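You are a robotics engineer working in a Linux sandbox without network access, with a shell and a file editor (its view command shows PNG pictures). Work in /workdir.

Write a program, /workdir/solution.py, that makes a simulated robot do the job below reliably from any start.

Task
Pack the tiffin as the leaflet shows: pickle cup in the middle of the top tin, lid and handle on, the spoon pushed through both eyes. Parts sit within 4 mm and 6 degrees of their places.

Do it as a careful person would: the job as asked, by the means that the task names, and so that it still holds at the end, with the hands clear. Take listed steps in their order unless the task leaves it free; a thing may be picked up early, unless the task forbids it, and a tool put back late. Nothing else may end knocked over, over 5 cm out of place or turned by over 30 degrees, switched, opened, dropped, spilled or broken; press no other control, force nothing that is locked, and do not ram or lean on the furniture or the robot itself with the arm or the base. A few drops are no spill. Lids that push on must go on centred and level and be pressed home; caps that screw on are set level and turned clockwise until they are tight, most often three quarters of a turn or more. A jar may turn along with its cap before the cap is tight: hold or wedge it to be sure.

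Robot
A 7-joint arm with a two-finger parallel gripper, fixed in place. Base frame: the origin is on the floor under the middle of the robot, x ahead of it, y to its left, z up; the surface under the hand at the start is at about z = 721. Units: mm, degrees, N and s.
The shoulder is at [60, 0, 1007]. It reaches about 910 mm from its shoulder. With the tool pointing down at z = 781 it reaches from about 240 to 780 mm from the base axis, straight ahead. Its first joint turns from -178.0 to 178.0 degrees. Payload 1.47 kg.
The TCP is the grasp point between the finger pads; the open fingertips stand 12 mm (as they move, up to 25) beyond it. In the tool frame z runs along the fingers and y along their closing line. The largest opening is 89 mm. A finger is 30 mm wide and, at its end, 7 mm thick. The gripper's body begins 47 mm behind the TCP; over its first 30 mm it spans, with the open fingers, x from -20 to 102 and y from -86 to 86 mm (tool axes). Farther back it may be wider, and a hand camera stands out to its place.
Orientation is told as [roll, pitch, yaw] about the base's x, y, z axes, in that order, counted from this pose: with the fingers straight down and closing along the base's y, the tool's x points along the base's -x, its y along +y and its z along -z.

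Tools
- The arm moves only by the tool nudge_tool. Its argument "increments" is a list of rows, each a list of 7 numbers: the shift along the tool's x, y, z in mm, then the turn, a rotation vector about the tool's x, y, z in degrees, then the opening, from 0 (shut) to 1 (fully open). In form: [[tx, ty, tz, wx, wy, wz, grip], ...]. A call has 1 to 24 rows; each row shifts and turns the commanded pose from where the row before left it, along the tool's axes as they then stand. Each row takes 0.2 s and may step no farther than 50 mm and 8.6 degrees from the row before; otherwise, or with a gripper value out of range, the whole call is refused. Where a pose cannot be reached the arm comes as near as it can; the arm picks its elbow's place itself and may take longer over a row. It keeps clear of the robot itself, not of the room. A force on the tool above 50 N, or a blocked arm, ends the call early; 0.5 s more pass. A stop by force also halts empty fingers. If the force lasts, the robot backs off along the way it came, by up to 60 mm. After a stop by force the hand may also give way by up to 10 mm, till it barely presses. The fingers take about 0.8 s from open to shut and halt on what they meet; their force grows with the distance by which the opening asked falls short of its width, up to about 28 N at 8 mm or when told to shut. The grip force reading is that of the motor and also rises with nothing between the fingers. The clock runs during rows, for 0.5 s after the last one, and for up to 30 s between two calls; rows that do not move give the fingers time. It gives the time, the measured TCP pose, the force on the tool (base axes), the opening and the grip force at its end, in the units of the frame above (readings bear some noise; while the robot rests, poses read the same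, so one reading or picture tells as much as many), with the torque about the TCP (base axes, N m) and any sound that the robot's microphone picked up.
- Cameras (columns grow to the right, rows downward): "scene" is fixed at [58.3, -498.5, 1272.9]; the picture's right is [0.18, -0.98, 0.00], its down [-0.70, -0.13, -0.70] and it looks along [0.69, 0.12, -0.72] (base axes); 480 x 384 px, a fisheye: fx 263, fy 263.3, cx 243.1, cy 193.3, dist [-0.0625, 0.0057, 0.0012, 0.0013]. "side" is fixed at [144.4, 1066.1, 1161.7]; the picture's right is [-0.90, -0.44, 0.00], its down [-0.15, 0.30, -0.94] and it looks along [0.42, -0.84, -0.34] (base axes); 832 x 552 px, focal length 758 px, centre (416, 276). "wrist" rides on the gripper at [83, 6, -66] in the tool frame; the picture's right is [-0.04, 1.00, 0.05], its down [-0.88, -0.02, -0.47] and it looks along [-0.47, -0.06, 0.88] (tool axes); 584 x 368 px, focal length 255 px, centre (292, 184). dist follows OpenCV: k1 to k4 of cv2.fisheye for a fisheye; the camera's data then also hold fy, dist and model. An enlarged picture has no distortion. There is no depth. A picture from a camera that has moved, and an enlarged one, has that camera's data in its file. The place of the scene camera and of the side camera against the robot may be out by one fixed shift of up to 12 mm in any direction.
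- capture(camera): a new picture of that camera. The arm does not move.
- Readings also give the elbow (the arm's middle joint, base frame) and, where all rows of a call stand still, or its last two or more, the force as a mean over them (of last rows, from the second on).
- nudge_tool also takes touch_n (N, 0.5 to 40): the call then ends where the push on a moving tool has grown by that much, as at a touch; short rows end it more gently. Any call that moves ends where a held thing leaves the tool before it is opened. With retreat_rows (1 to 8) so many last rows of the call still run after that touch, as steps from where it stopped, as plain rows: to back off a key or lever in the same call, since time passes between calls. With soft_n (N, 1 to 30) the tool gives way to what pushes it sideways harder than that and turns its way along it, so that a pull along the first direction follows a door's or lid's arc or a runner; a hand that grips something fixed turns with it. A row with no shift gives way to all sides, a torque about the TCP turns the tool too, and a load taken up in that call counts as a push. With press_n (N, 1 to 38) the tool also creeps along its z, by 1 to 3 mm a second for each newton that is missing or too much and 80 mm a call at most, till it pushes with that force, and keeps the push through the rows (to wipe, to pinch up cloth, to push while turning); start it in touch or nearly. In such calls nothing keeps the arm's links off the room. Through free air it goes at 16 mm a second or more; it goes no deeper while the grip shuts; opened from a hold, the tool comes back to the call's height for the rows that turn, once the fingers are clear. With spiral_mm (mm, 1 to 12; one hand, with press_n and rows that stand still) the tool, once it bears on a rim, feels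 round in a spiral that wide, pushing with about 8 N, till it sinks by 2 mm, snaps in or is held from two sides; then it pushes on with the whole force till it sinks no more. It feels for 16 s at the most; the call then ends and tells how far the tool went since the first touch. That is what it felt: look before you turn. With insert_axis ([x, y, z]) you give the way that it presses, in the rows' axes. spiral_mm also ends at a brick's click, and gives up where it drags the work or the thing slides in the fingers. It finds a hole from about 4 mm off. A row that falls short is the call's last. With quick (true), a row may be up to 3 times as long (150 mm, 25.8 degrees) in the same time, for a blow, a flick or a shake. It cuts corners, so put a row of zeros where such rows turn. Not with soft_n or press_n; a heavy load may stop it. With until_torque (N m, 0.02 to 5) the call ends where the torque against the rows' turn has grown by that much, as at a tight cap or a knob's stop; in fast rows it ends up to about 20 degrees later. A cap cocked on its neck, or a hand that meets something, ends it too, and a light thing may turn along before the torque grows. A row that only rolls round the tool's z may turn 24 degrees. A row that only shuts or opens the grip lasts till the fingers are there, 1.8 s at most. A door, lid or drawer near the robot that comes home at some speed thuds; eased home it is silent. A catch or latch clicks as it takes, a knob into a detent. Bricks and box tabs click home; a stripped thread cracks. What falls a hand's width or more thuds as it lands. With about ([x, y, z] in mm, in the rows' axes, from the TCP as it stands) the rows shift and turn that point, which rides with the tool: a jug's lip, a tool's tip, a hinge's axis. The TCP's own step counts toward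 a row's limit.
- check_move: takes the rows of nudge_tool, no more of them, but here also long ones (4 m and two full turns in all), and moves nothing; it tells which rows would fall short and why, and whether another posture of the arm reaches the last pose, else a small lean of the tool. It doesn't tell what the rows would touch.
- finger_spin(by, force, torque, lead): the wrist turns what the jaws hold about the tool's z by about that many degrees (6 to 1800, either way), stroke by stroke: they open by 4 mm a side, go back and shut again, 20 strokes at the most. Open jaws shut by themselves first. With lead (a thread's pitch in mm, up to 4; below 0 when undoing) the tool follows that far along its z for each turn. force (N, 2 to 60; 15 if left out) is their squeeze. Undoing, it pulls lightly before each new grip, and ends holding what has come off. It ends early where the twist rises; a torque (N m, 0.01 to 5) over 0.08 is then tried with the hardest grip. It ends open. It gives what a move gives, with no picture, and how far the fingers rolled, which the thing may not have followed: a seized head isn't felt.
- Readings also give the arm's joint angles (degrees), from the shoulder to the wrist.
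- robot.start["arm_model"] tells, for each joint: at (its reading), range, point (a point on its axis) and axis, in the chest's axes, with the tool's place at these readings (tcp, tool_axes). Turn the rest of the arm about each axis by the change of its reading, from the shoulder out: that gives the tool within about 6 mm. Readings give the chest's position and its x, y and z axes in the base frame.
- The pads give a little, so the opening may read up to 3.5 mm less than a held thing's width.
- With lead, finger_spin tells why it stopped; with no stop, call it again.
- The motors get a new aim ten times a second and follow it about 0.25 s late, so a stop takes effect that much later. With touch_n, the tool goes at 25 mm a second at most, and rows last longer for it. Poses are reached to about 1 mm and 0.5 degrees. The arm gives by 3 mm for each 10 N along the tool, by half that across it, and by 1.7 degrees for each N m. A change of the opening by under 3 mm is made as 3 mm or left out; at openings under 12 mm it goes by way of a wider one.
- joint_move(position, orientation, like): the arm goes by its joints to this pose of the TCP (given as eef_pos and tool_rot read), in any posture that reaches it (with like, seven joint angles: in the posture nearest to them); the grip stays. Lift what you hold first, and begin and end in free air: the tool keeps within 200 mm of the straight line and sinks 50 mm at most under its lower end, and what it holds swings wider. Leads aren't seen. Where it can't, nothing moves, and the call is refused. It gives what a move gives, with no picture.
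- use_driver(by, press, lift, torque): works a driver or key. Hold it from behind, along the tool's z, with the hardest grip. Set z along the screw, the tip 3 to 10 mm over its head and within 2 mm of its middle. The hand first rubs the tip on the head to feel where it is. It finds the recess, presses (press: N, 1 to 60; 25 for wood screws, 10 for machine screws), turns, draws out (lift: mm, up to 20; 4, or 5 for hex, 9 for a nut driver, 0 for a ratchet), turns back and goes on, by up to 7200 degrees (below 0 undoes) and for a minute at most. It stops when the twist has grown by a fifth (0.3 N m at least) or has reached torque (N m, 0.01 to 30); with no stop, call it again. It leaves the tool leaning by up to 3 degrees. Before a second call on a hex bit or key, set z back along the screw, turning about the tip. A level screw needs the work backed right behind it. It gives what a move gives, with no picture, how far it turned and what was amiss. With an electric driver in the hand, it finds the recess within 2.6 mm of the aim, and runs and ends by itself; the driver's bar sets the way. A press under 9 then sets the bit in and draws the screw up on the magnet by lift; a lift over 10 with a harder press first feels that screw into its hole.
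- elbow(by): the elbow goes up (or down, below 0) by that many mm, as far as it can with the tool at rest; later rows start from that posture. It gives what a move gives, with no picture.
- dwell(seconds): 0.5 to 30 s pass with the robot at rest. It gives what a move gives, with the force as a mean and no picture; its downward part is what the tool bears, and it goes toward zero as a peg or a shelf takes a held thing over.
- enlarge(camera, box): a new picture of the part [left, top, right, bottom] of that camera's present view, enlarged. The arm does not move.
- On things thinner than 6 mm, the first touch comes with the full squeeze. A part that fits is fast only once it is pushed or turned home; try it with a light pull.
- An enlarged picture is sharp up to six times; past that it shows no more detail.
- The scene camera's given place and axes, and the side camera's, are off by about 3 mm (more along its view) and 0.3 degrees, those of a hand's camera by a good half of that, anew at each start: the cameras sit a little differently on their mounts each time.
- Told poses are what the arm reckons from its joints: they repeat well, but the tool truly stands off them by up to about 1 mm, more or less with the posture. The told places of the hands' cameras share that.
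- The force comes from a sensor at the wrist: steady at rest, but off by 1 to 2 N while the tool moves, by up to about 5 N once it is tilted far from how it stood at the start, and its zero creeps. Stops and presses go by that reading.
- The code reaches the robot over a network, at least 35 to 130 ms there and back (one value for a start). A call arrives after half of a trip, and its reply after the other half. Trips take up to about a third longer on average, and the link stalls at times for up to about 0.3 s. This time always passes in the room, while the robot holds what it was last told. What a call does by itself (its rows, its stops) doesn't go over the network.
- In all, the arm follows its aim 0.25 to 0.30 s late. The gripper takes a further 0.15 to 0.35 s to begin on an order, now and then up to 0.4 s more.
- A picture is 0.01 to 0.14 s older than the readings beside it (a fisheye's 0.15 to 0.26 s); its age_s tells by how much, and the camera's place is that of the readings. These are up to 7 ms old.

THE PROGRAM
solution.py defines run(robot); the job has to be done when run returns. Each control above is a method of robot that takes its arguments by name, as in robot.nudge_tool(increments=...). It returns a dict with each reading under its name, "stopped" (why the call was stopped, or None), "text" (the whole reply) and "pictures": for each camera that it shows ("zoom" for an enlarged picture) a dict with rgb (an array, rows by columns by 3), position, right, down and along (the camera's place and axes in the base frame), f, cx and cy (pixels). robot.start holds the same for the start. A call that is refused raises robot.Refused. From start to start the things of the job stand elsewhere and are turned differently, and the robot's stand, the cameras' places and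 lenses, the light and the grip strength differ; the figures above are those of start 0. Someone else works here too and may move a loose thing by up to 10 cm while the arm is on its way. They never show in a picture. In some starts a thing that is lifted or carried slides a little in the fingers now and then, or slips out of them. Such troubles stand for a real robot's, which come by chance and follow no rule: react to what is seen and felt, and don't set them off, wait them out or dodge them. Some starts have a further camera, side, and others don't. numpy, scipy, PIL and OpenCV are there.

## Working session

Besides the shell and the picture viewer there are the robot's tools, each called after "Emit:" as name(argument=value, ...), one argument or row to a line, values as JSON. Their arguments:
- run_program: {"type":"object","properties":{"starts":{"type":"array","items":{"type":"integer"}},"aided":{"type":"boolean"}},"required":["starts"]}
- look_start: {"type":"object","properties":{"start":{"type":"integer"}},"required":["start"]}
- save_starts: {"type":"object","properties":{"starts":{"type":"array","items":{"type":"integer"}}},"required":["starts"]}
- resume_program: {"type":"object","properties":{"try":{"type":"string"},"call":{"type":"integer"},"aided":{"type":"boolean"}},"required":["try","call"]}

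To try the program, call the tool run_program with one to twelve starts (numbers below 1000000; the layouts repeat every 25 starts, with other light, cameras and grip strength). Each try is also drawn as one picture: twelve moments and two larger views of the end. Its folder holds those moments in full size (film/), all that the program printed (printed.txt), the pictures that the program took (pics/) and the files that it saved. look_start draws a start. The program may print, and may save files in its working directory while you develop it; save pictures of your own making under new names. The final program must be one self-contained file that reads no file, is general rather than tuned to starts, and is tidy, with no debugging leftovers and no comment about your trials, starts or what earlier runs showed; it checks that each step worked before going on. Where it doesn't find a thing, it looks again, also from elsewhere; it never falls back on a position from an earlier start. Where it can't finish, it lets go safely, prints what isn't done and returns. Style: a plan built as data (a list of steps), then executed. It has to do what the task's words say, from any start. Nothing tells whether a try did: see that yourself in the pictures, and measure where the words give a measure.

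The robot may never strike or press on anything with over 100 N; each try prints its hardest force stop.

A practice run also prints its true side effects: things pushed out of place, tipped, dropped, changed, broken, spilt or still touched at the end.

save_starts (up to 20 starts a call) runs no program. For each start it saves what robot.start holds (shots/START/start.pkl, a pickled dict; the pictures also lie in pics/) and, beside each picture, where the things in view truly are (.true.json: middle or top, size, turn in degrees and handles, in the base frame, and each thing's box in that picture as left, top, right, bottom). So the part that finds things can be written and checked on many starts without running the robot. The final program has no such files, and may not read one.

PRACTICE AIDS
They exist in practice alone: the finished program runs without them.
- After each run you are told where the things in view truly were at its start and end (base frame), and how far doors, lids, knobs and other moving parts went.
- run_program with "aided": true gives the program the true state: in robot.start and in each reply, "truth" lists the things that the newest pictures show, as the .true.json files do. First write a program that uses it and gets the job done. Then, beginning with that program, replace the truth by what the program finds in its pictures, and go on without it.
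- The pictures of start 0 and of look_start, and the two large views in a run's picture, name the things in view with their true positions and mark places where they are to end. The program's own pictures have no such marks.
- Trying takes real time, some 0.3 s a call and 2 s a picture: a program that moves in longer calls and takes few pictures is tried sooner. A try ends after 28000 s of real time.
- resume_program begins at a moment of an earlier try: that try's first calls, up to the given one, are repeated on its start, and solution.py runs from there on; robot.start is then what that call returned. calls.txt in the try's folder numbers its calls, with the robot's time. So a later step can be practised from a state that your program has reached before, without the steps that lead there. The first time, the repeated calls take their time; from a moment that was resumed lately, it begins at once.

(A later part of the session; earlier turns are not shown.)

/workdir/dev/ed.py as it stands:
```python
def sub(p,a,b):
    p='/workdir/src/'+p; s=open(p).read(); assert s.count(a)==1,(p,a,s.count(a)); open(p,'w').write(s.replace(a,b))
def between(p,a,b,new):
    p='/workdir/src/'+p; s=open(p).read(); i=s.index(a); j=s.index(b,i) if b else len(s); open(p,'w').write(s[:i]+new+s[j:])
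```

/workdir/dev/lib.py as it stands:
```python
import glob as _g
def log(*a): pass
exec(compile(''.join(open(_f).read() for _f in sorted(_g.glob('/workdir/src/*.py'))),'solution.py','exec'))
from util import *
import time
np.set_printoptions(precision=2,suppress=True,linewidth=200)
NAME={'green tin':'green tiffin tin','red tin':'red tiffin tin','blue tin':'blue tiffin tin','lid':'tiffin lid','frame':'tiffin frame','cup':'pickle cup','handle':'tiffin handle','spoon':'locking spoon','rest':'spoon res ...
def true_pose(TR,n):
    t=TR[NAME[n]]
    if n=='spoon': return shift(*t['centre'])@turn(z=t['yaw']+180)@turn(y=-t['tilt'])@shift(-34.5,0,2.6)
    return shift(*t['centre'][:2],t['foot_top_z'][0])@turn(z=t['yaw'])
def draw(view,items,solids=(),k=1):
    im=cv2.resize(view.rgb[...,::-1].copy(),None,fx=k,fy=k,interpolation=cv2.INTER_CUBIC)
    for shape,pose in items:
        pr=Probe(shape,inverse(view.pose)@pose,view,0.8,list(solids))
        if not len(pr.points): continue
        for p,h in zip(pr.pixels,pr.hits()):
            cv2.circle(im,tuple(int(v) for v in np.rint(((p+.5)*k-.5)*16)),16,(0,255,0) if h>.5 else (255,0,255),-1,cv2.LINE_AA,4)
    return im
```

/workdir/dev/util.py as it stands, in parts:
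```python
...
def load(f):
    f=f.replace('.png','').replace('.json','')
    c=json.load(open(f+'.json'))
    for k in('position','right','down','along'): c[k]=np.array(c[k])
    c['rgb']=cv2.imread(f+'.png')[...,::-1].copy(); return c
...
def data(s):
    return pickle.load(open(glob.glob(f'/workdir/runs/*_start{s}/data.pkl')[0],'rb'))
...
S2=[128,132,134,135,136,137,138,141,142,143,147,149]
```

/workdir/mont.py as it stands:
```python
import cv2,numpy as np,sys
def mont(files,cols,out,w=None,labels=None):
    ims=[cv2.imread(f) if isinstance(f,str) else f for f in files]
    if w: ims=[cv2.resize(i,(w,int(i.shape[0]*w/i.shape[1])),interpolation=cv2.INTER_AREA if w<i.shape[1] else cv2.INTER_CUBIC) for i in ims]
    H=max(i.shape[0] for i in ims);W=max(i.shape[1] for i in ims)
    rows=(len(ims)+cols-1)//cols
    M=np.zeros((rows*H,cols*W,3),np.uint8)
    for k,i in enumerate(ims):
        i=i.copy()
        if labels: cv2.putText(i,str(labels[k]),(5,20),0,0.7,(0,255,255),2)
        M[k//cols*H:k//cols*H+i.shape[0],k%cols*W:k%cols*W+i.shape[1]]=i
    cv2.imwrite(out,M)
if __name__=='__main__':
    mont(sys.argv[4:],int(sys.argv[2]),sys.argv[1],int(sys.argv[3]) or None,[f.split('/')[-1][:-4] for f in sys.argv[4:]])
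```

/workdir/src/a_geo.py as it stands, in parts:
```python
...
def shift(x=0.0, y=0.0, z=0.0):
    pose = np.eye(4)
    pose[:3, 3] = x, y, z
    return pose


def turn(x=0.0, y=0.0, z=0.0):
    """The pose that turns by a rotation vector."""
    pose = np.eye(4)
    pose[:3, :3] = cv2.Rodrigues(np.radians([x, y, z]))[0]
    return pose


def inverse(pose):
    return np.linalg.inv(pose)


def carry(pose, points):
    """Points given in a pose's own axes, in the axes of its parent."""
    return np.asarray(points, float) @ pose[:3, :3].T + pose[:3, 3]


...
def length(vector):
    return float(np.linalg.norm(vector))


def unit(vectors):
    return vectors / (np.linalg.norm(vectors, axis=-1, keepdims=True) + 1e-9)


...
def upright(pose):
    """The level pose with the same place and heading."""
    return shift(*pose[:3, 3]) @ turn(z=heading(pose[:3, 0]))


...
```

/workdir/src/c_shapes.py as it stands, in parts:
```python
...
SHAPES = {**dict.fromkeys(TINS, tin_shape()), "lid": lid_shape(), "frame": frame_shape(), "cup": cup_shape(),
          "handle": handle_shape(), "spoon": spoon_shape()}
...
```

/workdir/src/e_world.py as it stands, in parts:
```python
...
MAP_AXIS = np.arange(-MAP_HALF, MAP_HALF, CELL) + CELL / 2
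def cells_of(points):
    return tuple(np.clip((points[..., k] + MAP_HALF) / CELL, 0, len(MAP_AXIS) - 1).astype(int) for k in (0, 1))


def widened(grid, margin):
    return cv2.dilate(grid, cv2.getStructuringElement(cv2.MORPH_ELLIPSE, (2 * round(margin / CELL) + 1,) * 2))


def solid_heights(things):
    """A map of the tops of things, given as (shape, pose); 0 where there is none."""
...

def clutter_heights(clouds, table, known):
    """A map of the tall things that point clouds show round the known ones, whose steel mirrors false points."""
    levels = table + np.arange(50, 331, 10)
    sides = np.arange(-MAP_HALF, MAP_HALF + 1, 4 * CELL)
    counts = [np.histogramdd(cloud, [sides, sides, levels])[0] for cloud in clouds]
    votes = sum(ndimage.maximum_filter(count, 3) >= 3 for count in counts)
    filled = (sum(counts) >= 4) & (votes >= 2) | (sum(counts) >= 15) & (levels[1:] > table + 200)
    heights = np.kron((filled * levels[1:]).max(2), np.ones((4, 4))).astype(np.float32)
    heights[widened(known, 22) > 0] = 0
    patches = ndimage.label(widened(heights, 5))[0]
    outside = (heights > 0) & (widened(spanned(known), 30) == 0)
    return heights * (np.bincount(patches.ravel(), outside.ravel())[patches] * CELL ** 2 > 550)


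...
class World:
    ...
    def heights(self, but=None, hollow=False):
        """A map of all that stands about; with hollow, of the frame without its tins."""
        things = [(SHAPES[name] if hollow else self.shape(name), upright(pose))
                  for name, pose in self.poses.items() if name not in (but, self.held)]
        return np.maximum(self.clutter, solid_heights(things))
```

View /workdir/runs/020_start2/film.png

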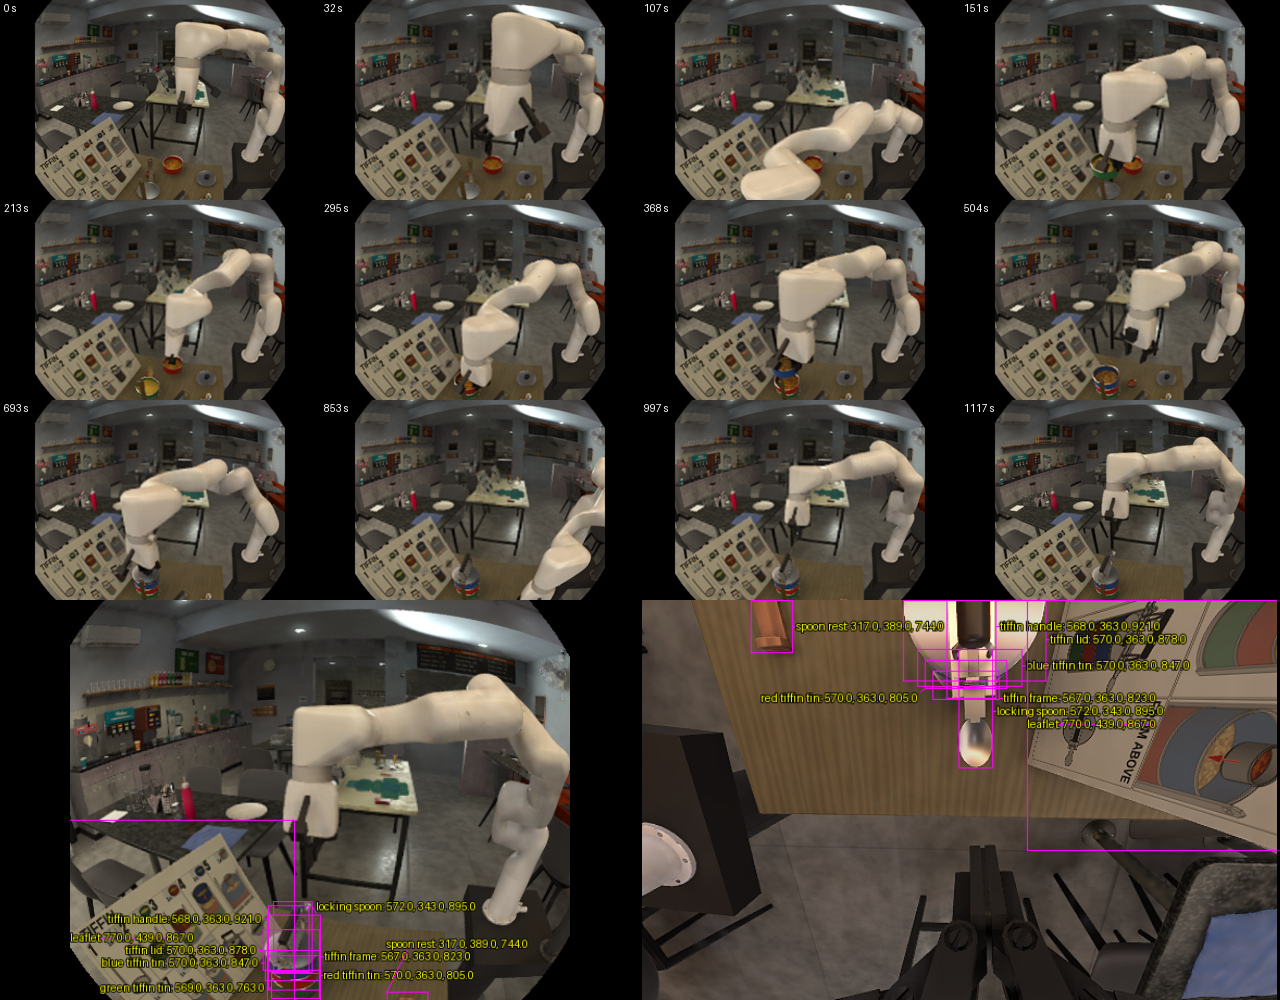

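```bash
cd /workdir && for s in 0 1 2 3; do echo == $s; grep -E "TROUB|SLID|SOUND|put aside" runs/020_start$s/log.txt; ./lg 020_start$s spoon zzz "track|hold2|top|posts|opening|STEP|pick|put aside"; done; ./lg 020_start2 green pickle "track [grb]|take|STEP|pick"
```

```text
== 0
[388 467s] put aside cup 27.57 [496.25 203.75 720.43] 108
[706 871s] put aside spoon 44.53 [516.25 503.75 725.63] 60
[702 867s] take: short by -0.25
[721 904s] advance [ 0.28 -0.28 2.07] [0.61 1.14 4.64]
[753 947s] take: short by 2.72
[757 951s] thread [np.float64(2.7189477649045855), inf]
[794 1001s] advance [ 0.02 -0.03 1.17] [ 0.08 0.62 -1.55]
[876 1116s] push [ 0.16 -1. -0.1 ] [ 8.21 0.15 0.53 -0.06 0.43 0.12]
[878 1120s] END cpu 65.09
== 1
[619 769s]   SLID handle 0.42 [-0.31  0.21 -3.1   2.   -1.45 -0.45] err [-0.5  1.9 -1.7] -0.2 tilt 4 f50.jpg
[682 837s] put aside spoon 23.76 [346.25 503.75 733.52] 5
[678 834s] take: short by -0.2
[697 868s] advance [-0.27 -0.55 2.65] [ 0.06 -0.04 4.95]
[731 915s] take: short by 1.32
[735 918s] thread [inf, np.float64(2.3963230742207102)]
[771 968s] advance [ 0.18 -0.19 1.25] [ 0.25 -0.02 -0.79]
[858 1091s] push [-2.6 -0.16 0.12] [10.67 -0.16 0.95 -0. 0. -0.29]
[860 1094s] END cpu 61.18
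== 2
[368 459s]   SLID cup 0.39 [ 2.25 -0.87  2.09  1.64  1.66  0.  ] err [3.5 3.4 0.5] -0.0 tilt 0 f28.jpg
[368 459s] put aside cup 35.52 [481.25 296.25 734.4 ] 180
[686 868s] put aside spoon 22.97 [421.25 416.25 739.6 ] 4
[682 865s] take: short by -0.34
[701 899s] advance [0.02 0.22 2.8 ] [0.05 0.14 4.87]
[734 945s] take: short by 1.33
[738 948s] thread [np.float64(3.396762029836495), inf]
[774 996s] advance [0.18 0.33 1. ] [-0.26 0.78 -0.98]
[857 1114s] push [ 0.06 -0.87 -0.08] [ 9.43 0.32 0.75 -0.23 0.27 -0.15]
[859 1117s] END cpu 63.17
== 3
[644 782s] put aside spoon 18.88 [506.25 191.25 724.49] 1
[640 779s] take: short by -0.37
[659 813s] advance [-0.46 0.1 2.84] [ 0.73 -0.06 4.84]
[693 860s] take: short by 2.87
[697 863s] thread [inf, np.float64(10.86073612865839)]
[732 909s] advance [0.14 0.01 1.02] [-0.02 0.1 0.33]
[818 1031s] push [-2.51 0.05 0.46] [11.3 -0.39 1.15 -0.03 -0.1 0.05]
[820 1034s] END cpu 61.12
[109 120s] hold2 green tin 0.88 [-0.09 -1.17 0. 0. -0. 0. ] err [-1. -0.3 0.3] -0.0 tilt 0 f03.jpg
[120 132s] track frame 0.81 [-0.8 -0.3 0.05 0. 0. -0.14] err [-0.1 -0.2 -0.6] -0.1 tilt 0 f04.jpg
[122 134s] hold2 green tin 0.78 [-1.03 -0. 0. 0. 0. 0. ] err [-1.8 0.5 0.5] 0.0 tilt 0 f05.jpg
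[140 163s] hold2 green tin 0.76 [ 0.53 -0.01 0. -0. 0. -0. ] err [-1.3 0.1 0.8] 0.0 tilt 0 f06.jpg
[141 163s] top frame 0.75 [ 0.27 -0.04 0. ] err [ 0.2 -0.2 -0.6] -0.1 tilt 0 f07.jpg
[158 186s] advance [-0.79 -0.06 4.49] [0.06 0.16 0.14]
[171 200s] posts frame 0.91 [-0.09 0.06 -0.08 0. 0. -0.05] err [ 0.1 -0.3 -0.7] -0.1 tilt 0 
[171 200s] confirm green tin 0.94 [ 0.79 -1.19 0.2 1.2 ] err [-0.8 1.6 -0.5] 0.0 tilt 0 f08.jpg
[195 234s] hold2 red tin 0.86 [-0.46 1.03 0. 0. 0. -0. ] err [-0.3 0.1 0.2] -0.0 tilt 0 f11.jpg
[206 247s] track frame 0.66 [ 0.02 0.14 -0.37 0. 0. -0.06] err [-0. -0.4 -1.1] -0.2 tilt 0 f12.jpg
[206 247s] posts frame 0.77 [0.08 0.02 0.09 0. 0. 0.12] err [-0.1 -0.3 -1. ] -0.1 tilt 0 
[206 247s] top frame 0.84 [-0.12 -0.94 0. ] err [-0.2 -1.2 -1. ] -0.1 tilt 0 
[208 248s] hold2 red tin 0.83 [ 0.73 1.04 0. 0. -0. -0. ] err [-0.9 1. 0.1] 0.0 tilt 1 f13.jpg
[226 275s] hold2 red tin 0.81 [-0.12 0.13 -0. -0. -0. 0. ] err [-1.4 0.9 0.6] -0.0 tilt 1 f14.jpg
[227 275s] top frame 0.88 [ 0.03 -0.38 0. ] err [-0. -0.7 -1. ] -0.1 tilt 0 f15.jpg
[244 299s] advance [-0.68 -0.21 4.64] [0.36 0.07 0.6 ]
[257 311s] posts frame 0.91 [-0.14 0.21 0.32 0. 0. 0.03] err [-0.3 -0.4 -0.7] -0.0 tilt 0 
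[257 311s] confirm red tin 0.98 [-0.5 -2.26 -0.05 0.66] err [ 0.1 0.4 -0.7] -0.0 tilt 0 f16.jpg
[281 345s] hold2 blue tin 0.85 [-0.67 0.16 -0. -0. 0. 0. ] err [-1.1 0.3 -0.2] 0.0 tilt 0 f19.jpg
[292 356s] track frame 0.75 [ 0.07 0.03 0.18 0. 0. -0.12] err [-0.3 -0.4 -0.5] -0.2 tilt 0 f20.jpg
[292 356s] posts frame 0.76 [ 0.05 -0.09 0.02 0. 0. 0.11] err [-0.2 -0.3 -0.5] -0.0 tilt 0 
[292 356s] top frame 0.8 [-0.2 -0.38 0. ] err [-0.4 -0.7 -0.5] -0.0 tilt 0 
[294 358s] hold2 blue tin 0.76 [-0.25 0.29 0. -0. 0. 0. ] err [-1.4 -0.1 0.9] -0.0 tilt 0 f21.jpg
[312 384s] hold2 blue tin 0.88 [-0.15 0.5 0. -0. 0. -0. ] err [-0.8 0.5 0.5] -0.0 tilt 1 f22.jpg
[313 384s] top frame 0.9 [ 0.03 -0.18 0. ] err [-0.2 -0.5 -0.5] -0.0 tilt 0 f23.jpg
[330 407s] advance [-0.46 -0.44 3.85] [ 0.08 0.46 -0.03]
[343 419s] posts frame 0.86 [-0.01 0.04 0.05 0. 0. 0.12] err [-0.2 -0.3 -0.4] 0.1 tilt 0 
[343 419s] confirm blue tin 0.93 [-1.17 -2.28 0.22 0.16] err [-0.8 -0.1 -0.2] -0.0 tilt 0 f24.jpg
```

```bash
cd /workdir && ./lg 020_start1 handle spoon "track|top|posts"; ./lg 020_start2 pickle lid "track fr|top|posts"; python3 mont.py v/a.png 3 600 runs/020_start2/f27.jpg runs/020_start2/f28.jpg runs/020_start2/f29.jpg runs/020_start1/f48.jpg runs/020_start1/f49.jpg runs/020_start1/f50.jpg
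```

```text
[531 658s] pick handle cost 0.85 (0, 0, 36.0) [ 53.65 493.51 790.08 -29.96 -0. 0. ] 418.59
[552 687s] take: short by -0.18
[553 689s] take: opening 15.5 27.3
[555 691s] hold2 handle 0.92 [ 0.41 3.3 0. 0. -0. -0.38] err [-2.2 0.2 1.8] 0.3 tilt 4 f43.jpg
[568 705s] hold2 handle 0.39 [-0.25 -0.8 0. 0. -0. 0.71] err [-0.3 1.2 1.7] 0.8 tilt 4 f45.jpg
[590 736s] advance [-0.04 0.04 3.87] [-0.21 0.26 2.85]
[592 737s] hold2 handle 0.51 [-0.2 0.11 0. 0. 0. 0.01] err [-0.8 0.8 1.5] 0.3 tilt 4 f46.jpg
[599 746s] advance [-0.74 -0.18 4.69] [ 0.2 -0.22 3.15]
[601 748s] hold2 handle 0.5 [ 0.31 -0.62 0. 0. -0. 0.79] err [-0. 0.7 2.1] 1.1 tilt 4 f47.jpg
[608 757s] advance [-0.07 1.25 3.82] [ 0.04 -0.75 2.85]
[610 758s] hold2 handle 0.47 [ 0.07 0.75 0. 0. 0. -0.75] err [0.2 1.6 1.3] 0.3 tilt 4 f48.jpg
[617 768s] advance [-0.36 0.09 4.91] [ 0.12 -0.1 2.95]
[619 769s] hold2 handle 0.29 [ 0.24 3.71 -0. 0. 0. -4.12] err [0. 5.4 1.4] -3.9 tilt 4 f49.jpg
[619 769s] SLID handle 0.42 [-0.31 0.21 -3.1 2. -1.45 -0.45] err [-0.5 1.9 -1.7] -0.2 tilt 4 f50.jpg
[626 778s] advance [-0.39 -0.21 3.33] [-0.43 -0.03 -0.41]
[638 789s] confirm handle 0.87 [ 1.52 0.91 -0.31 0.64] err [-0.5 -0.7 0. ] -0.0 tilt 0 f51.jpg
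[638 789s] STEP spoon through both eyes
[343 419s] STEP pickle cup into the middle of the blue tin
[343 419s] pick cup cost 68.48 (0, 0, 8) [ 25.92 591.39 766.27 145.92 24.1 -35.61] 405.11
[351 429s] track cup 1.0 [ 0.33 -0.6 0. 0. 0. 0. ] err [-0.5 0.1 -1.2] -0.0 tilt 0 f25.jpg
[355 441s] track cup 0.75 [2.06 2.89 0. 0. 0. 0. ] err [ 1.5 3. -1.2] -0.0 tilt 0 f26.jpg
[365 456s] take: short by -0.47
[366 458s] take: opening 38.4 18.4
[368 459s] hold2 cup 0.04 [ 1.63 -0.65 0. 0. 0. 0. ] err [ 2.9 3.6 -1.6] -0.0 tilt 0 f27.jpg
[368 459s] SLID cup 0.39 [ 2.25 -0.87 2.09 1.64 1.66 0. ] err [3.5 3.4 0.5] -0.0 tilt 0 f28.jpg
[368 459s] put aside cup 35.52 [481.25 296.25 734.4 ] 180
[371 465s] hold2 cup 0.44 [-2.56 3.08 0. 0. 0. 0. ] err [-2. 6.2 1.1] 0.0 tilt 3 f29.jpg
[384 491s] advance [-0.54 -0.4 2.73] [-0.29 -0.29 2.03]
[387 495s] pick cup cost 16.65 (0, 0, 8) [ 35.01 513.61 767.16 145.01 2.29 -3.28] 423.72
[395 504s] track cup 0.86 [-2.45 -5.1 0. 0. 0. -0. ] err [-0.4 0.8 -0.6] -0.0 tilt 0 f30.jpg
[399 515s] track cup 0.99 [ 0.42 -0.41 0. 0. 0. -0. ] err [ 0.2 0.7 -0.6] -0.0 tilt 0 f31.jpg
[409 529s] take: short by 0.54
[410 531s] take: opening 39.2 18.5
[412 533s] hold2 cup 0.89 [ 0.03 -0.51 0. -0. 0. -0. ] err [0.2 0.3 0. ] -0.0 tilt 0 f32.jpg
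[426 552s] hold2 cup 0.83 [ 0.29 0.18 0. -0. -0. -0. ] err [-0.8 -0.1 -0. ] 0.0 tilt 0 f34.jpg
[443 575s] hold2 cup 0.94 [ 0.11 -0.06 0. -0. -0. 0. ] err [-0.6 -0.1 0.2] 0.0 tilt 0 f35.jpg
[461 599s] advance [-0.19 -0.51 4.11] [ 0.08 -0.12 0.32]
[474 611s] confirm cup 0.88 [-1.65 -1.92 -0.33 0.87] err [-0.6 -0.9 -1.5] 0.0 tilt 0 f37.jpg
[474 611s] STEP lid on, pressed home
```

View /workdir/v/a.png

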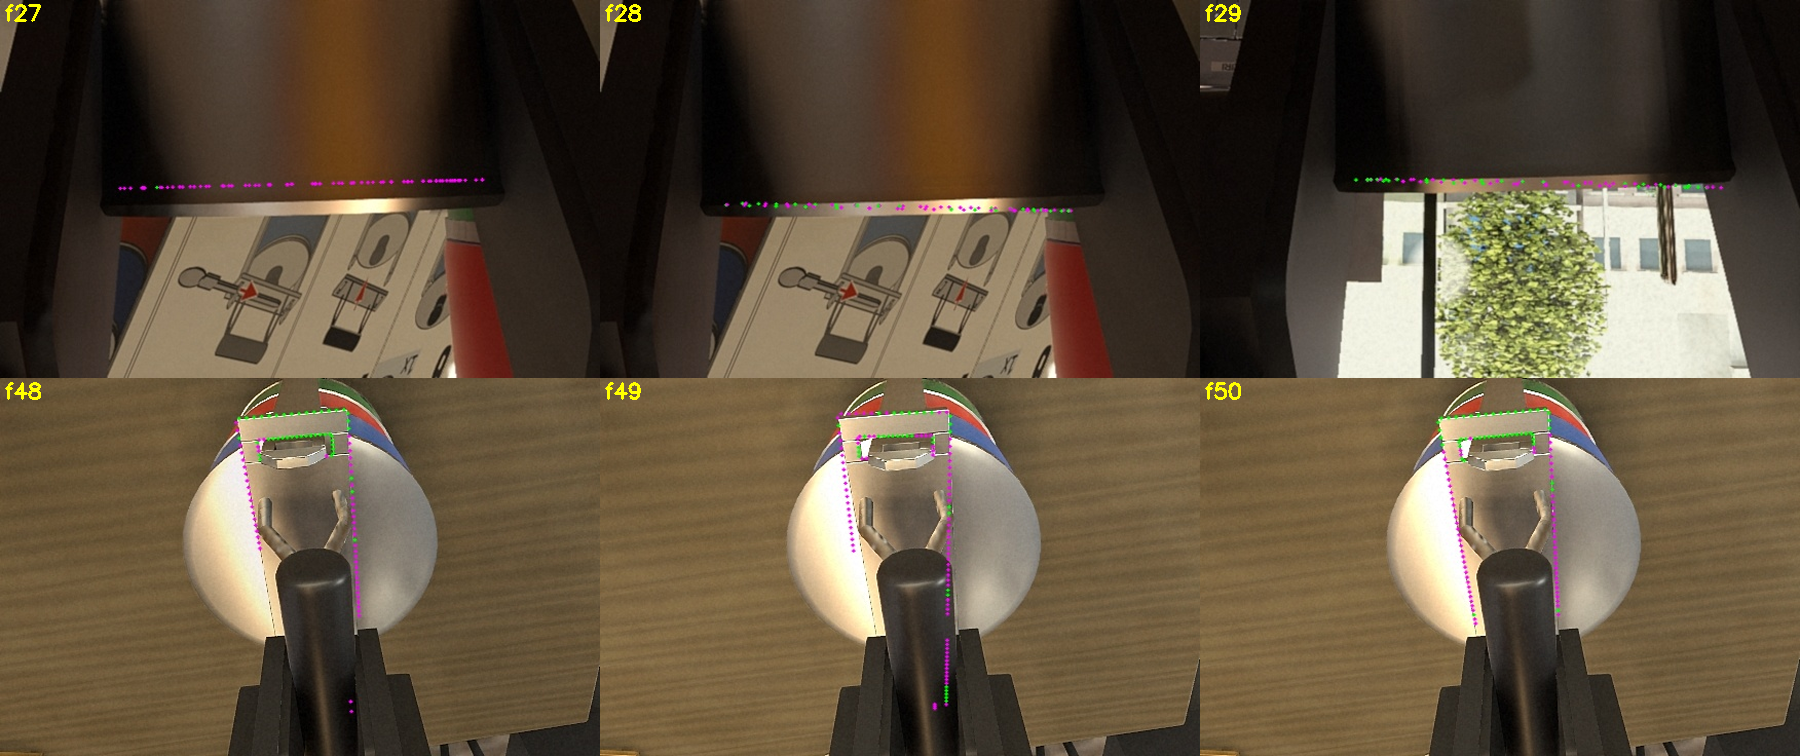

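```bash
cd /workdir && python3 mont.py v/a.png 2 800 runs/020_start[0123]/map.png; grep -h "pick " runs/020_start*/log.txt | awk '{ $1="";$2=""; print}' | sed 's/  */ /g' | grep -E "cost ([2-9][0-9]|1[0-9][0-9]?)\."
```

```text
 pick cup cost 85.47 (0, 0, 8) [ 28.95 707.01 754.37 58.95 -18.85 -11.35] 589.96
 pick green tin cost 10.22 (0, 47.5, 32) [ 49.53 712.99 791.13 -90.47 -0. -0. ] 637.75
 pick cup cost 68.48 (0, 0, 8) [ 25.92 591.39 766.27 145.92 24.1 -35.61] 405.11
 pick cup cost 16.65 (0, 0, 8) [ 35.01 513.61 767.16 145.01 2.29 -3.28] 423.72
 pick green tin cost 18.38 (0, 47.5, 32) [ 18.5 307.93 776.02 88.5 0. 0. ] 232.48
```

View /workdir/v/a.png

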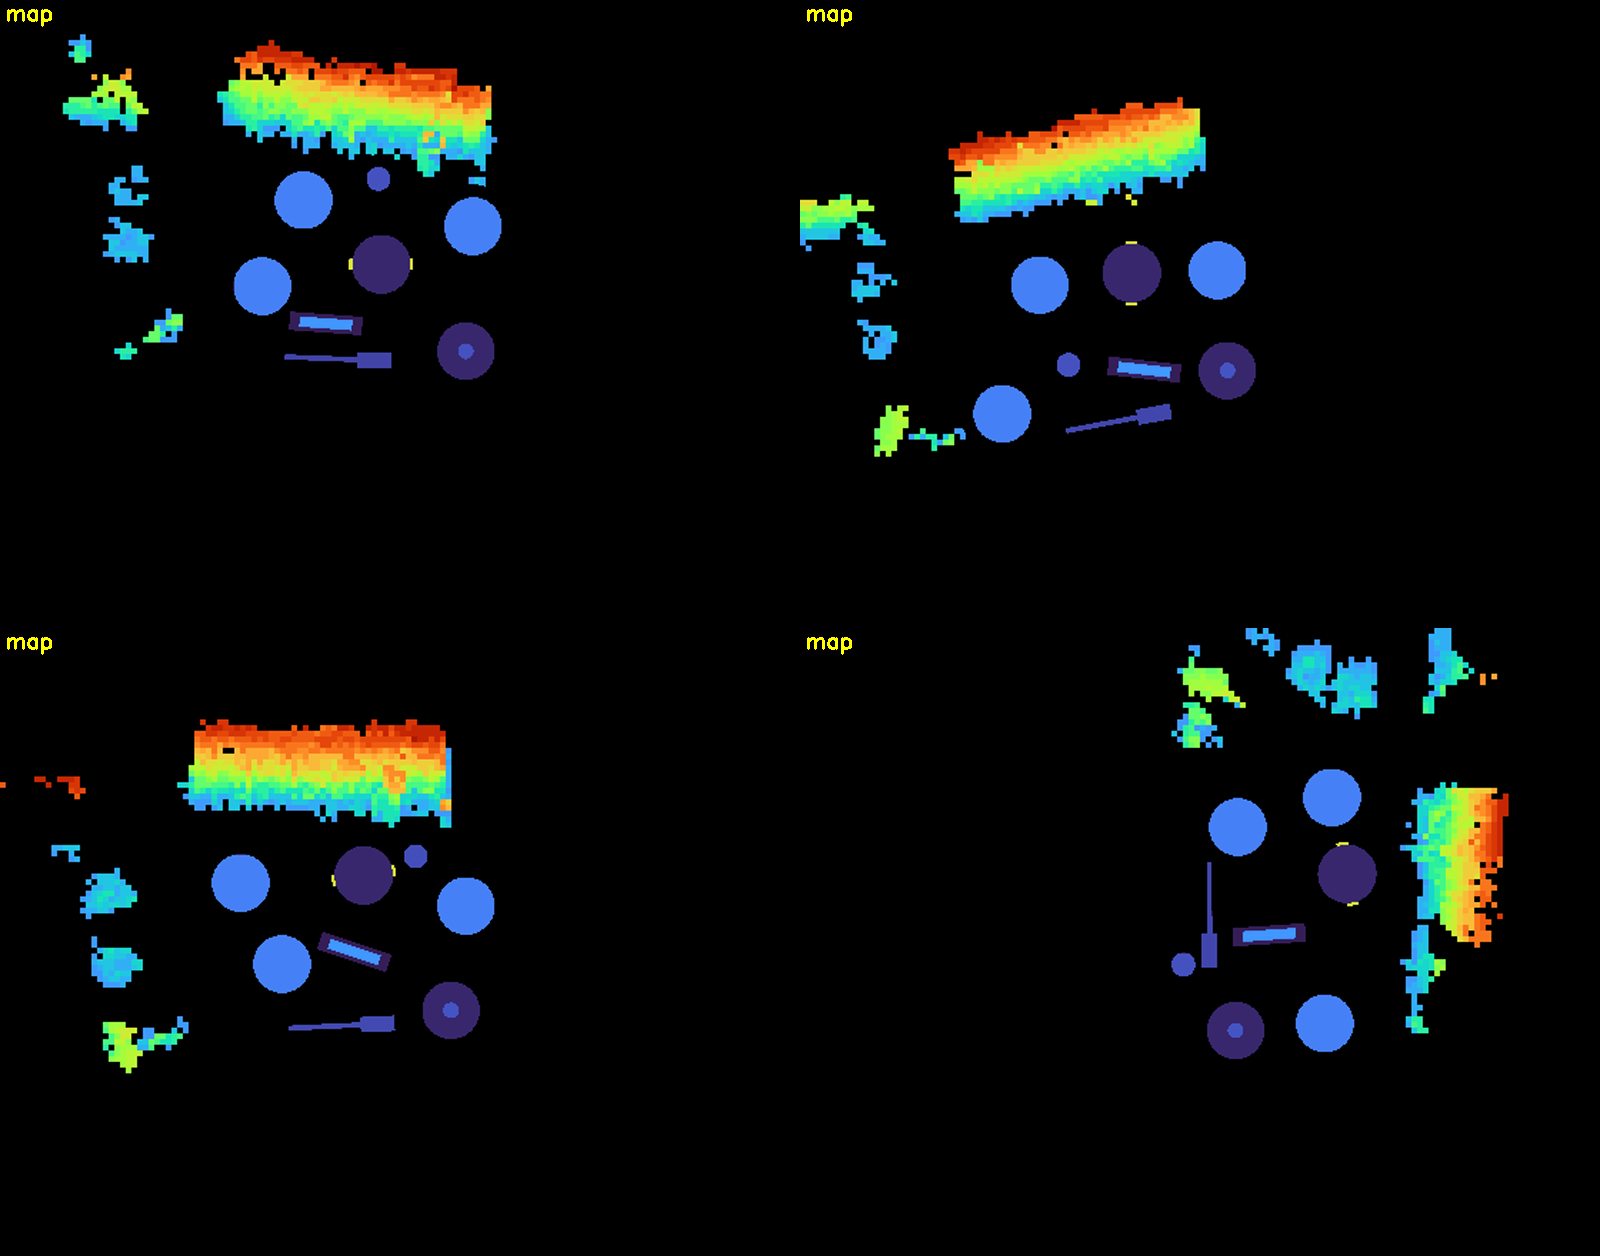

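```bash
cd /workdir && cat > dev/t8.py <<'E'
from lib import *
ims=[]
for s in S2:
    TR=data(s)['TR']; table=TR['tiffin lid']['foot_top_z'][0]; C=pickle.load(open(f'v/cloud{s}.pkl','rb'))
    L=TR['leaflet']; T=shift(*L['centre'][:2],table)@turn(z=L['yaw'])
    known=solid_heights([(SHAPES[n],upright(true_pose(TR,n))) for n in SHAPES])
    cl=clutter_heights(C,table,known)
    im=np.zeros((340,400,3),np.float32)
    for k,c in enumerate(C):
        p=carry(inverse(T),c); p=p[abs(p[:,0])<200]
        H=np.histogram2d(320-p[:,2],p[:,1]+250,[np.arange(341),np.arange(401)])[0]
        im+=H[...,None]*[(40,0,0),(0,40,0),(0,0,40),(30,30,0),(0,30,30),(30,0,30),(20,20,20)][k]
    im=im.clip(0,255).astype(np.uint8)
    ys=np.arange(-250,150); G=np.array([cl[cells_of(carry(T,np.c_[0*ys+x,ys,0*ys]))] for x in range(-190,190,5)]); G=np.maximum(G-table,0)
    for q,col in((50,(255,255,255)),(95,(0,160,255))): cv2.polylines(im,[np.c_[ys+250,320-np.percentile(G,q,0)].astype(np.int32)],False,col)
    h=L['size'][1]/2; cv2.rectangle(im,(int(250-h),320),(int(250+h),int(320-L['size'][2])),(128,128,128))
    ims.append(im)
mont(ims,4,'v/a.png',labels=S2)
E
python3 dev/t8.py
```

```text
Traceback (most recent call last):
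  File "/workdir/dev/t8.py", line 5, in <module>
    L=TR['leaflet']; T=shift(*L['centre'][:2],table)@turn(z=L['yaw'])
      ~~^^^^^^^^^^^
KeyError: 'leaflet'
```

View /workdir/v/a.png

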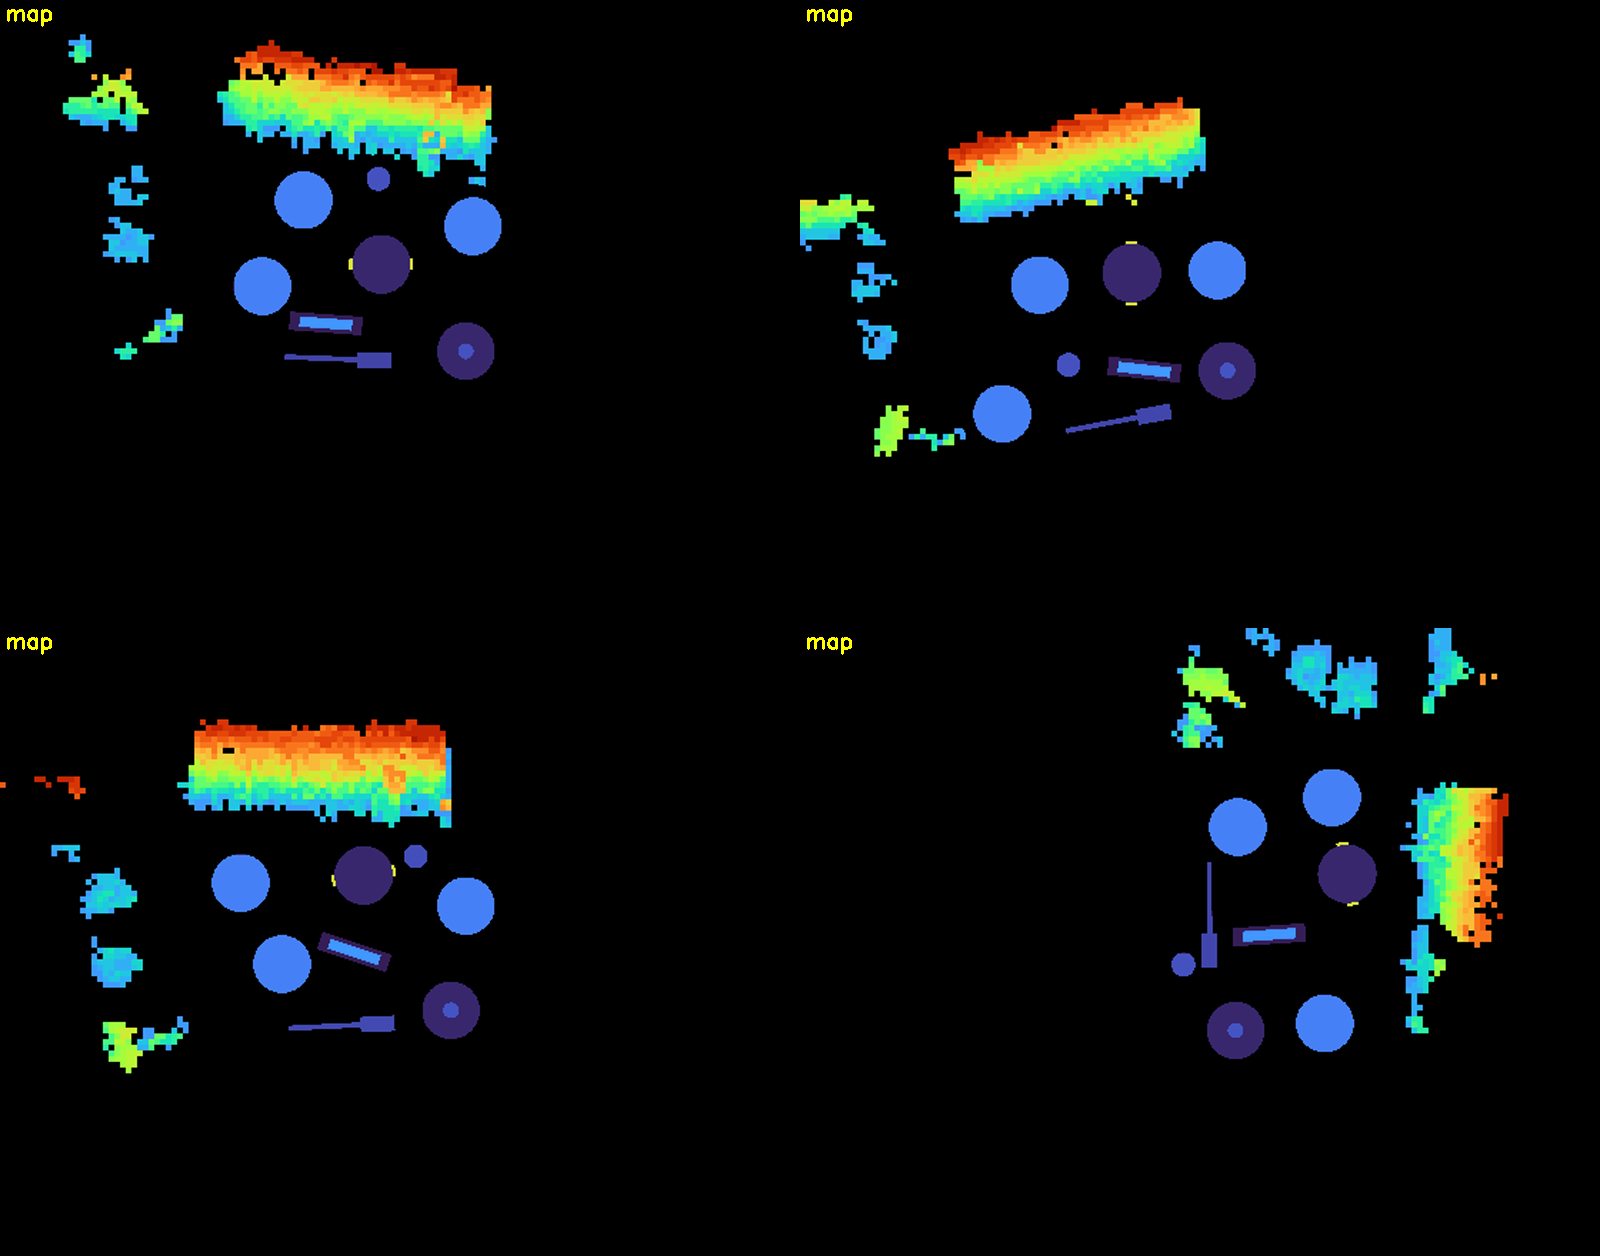

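```bash
cd /workdir && sed -i "s/    L=TR\['leaflet'\];/    if 'leaflet' not in TR: continue\n    L=TR['leaflet'];/; s/,labels=S2//" dev/t8.py && python3 dev/t8.py && echo ok
```

```text
ok
```

View /workdir/v/a.png

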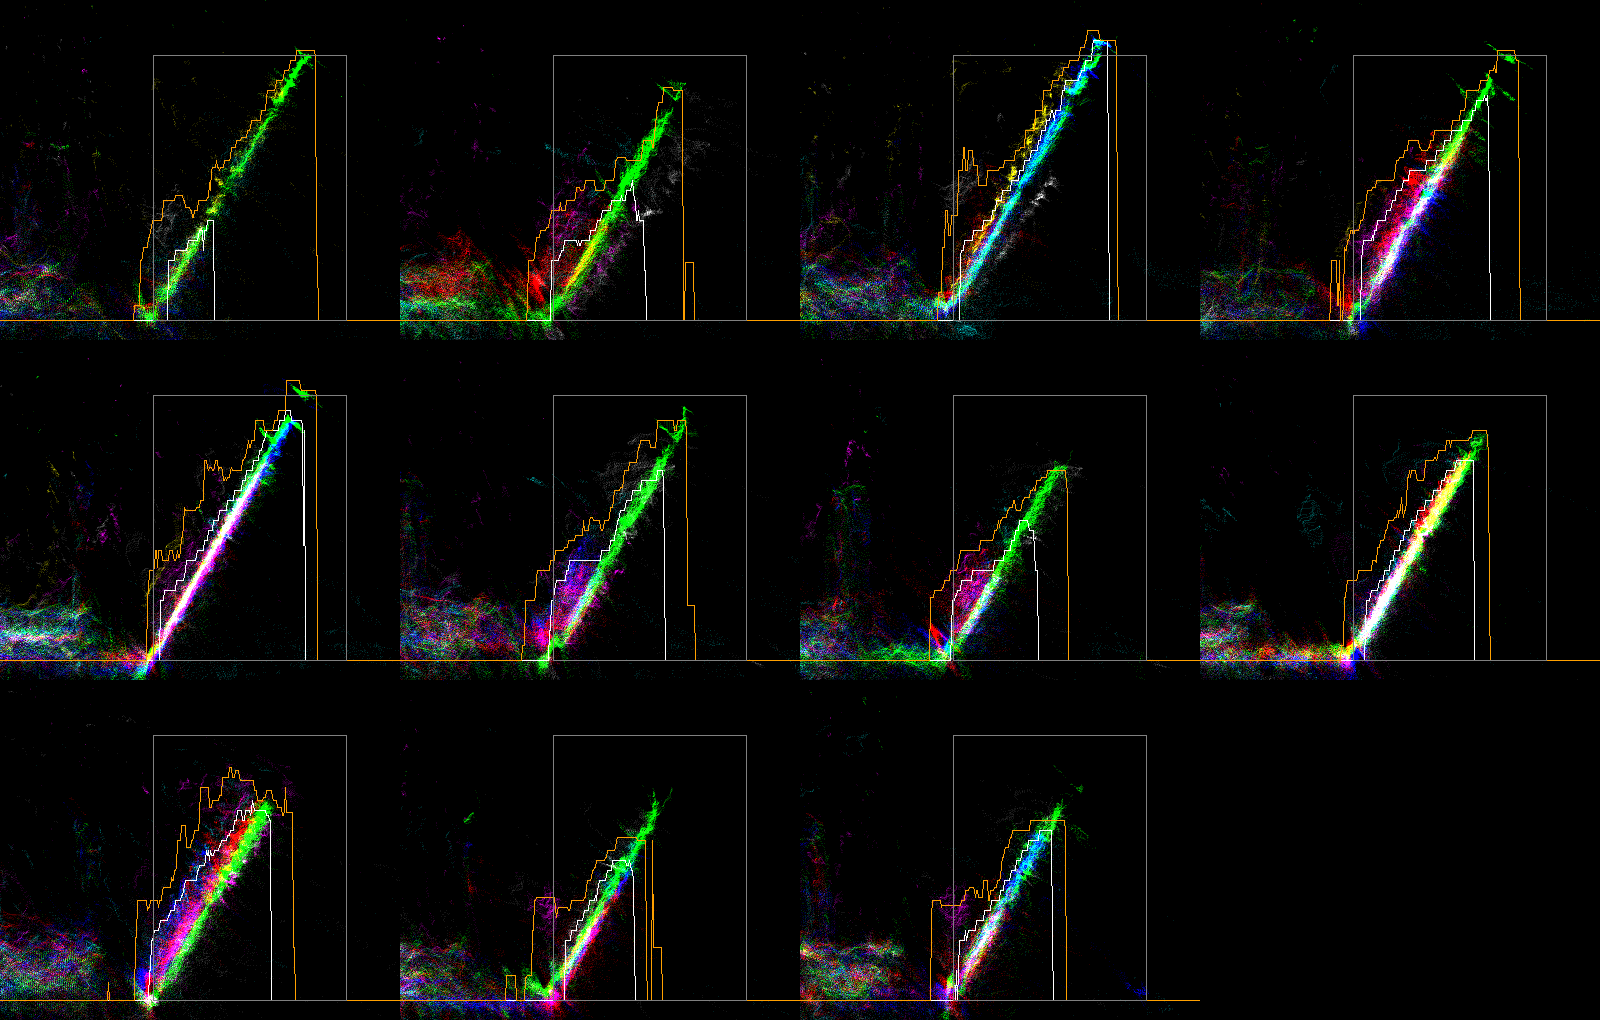

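```bash
cd /workdir/dev && python3 - <<'E'
from ed import *
sub('e_world.py','''def clutter_heights(''','''def draw_leaflet(heights, points, table):
    """Redraw the largest steep, flat face among the points as the clean plane that it is."""
    rows = np.c_[points[:, :2], np.ones(len(points))]

    def plane_through(chosen):
        return np.linalg.lstsq(rows[chosen], points[chosen, 2], rcond=None)[0]

    def lying_on(plane):
        return (abs(rows @ plane - points[:, 2]) < 12) & (1 < length(plane[:2]) < 3)

    triples = np.random.default_rng(0).integers(max(1, len(points)), size=(min(600, len(points)), 3))
    chosen = max((lying_on(plane_through(triple)) for triple in triples), key=np.sum, default=np.zeros(0))
    if chosen.sum() < 150:
        return
    plane = plane_through(lying_on(plane_through(chosen)))
    along = unit(np.array([-plane[1], plane[0]]))
    places = np.sort(points[lying_on(plane), :2] @ along)
    ends = max(np.split(places, np.flatnonzero(places[8:] - places[:-8] > 30) + 4), key=len)[[0, -1]]
    x, y = np.meshgrid(MAP_AXIS, MAP_AXIS, indexing="ij")
    rise = plane[0] * x + plane[1] * y + plane[2] - table
    zone = (abs(x * along[0] + y * along[1] - ends.mean()) < np.ptp(ends) / 2 + 8) & (rise > -110) & (rise < 330)
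    heights[zone] = ((table + np.minimum(rise + 8, 275)) * (rise > 0))[zone]


def clutter_heights(''')
sub('e_world.py','''    heights[widened(known, 22) > 0] = 0
''','''    points = np.vstack(clouds)[::10]
    draw_leaflet(heights, points[points[:, 2] > levels[0]], table)
    heights[widened(known, 22) > 0] = 0
''')
s=open('t7.py').read().replace("    ims.append","    if 'leaflet' in TR:\n        L=TR['leaflet']; P=carry(shift(*L['centre'])@turn(z=L['yaw']),np.array([[1,1,0],[1,-1,0],[-1,-1,0],[-1,1,0]])*L['size']/2); i,j=cells_of(P); cv2.polylines(im,[np.c_[j-330,i-440].astype(np.int32)],True,(255,255,255))\n    ims.append"); open('t7.py','w').write(s)
E
cd .. && python3 dev/t7.py && echo ok
```

```text
ok
```

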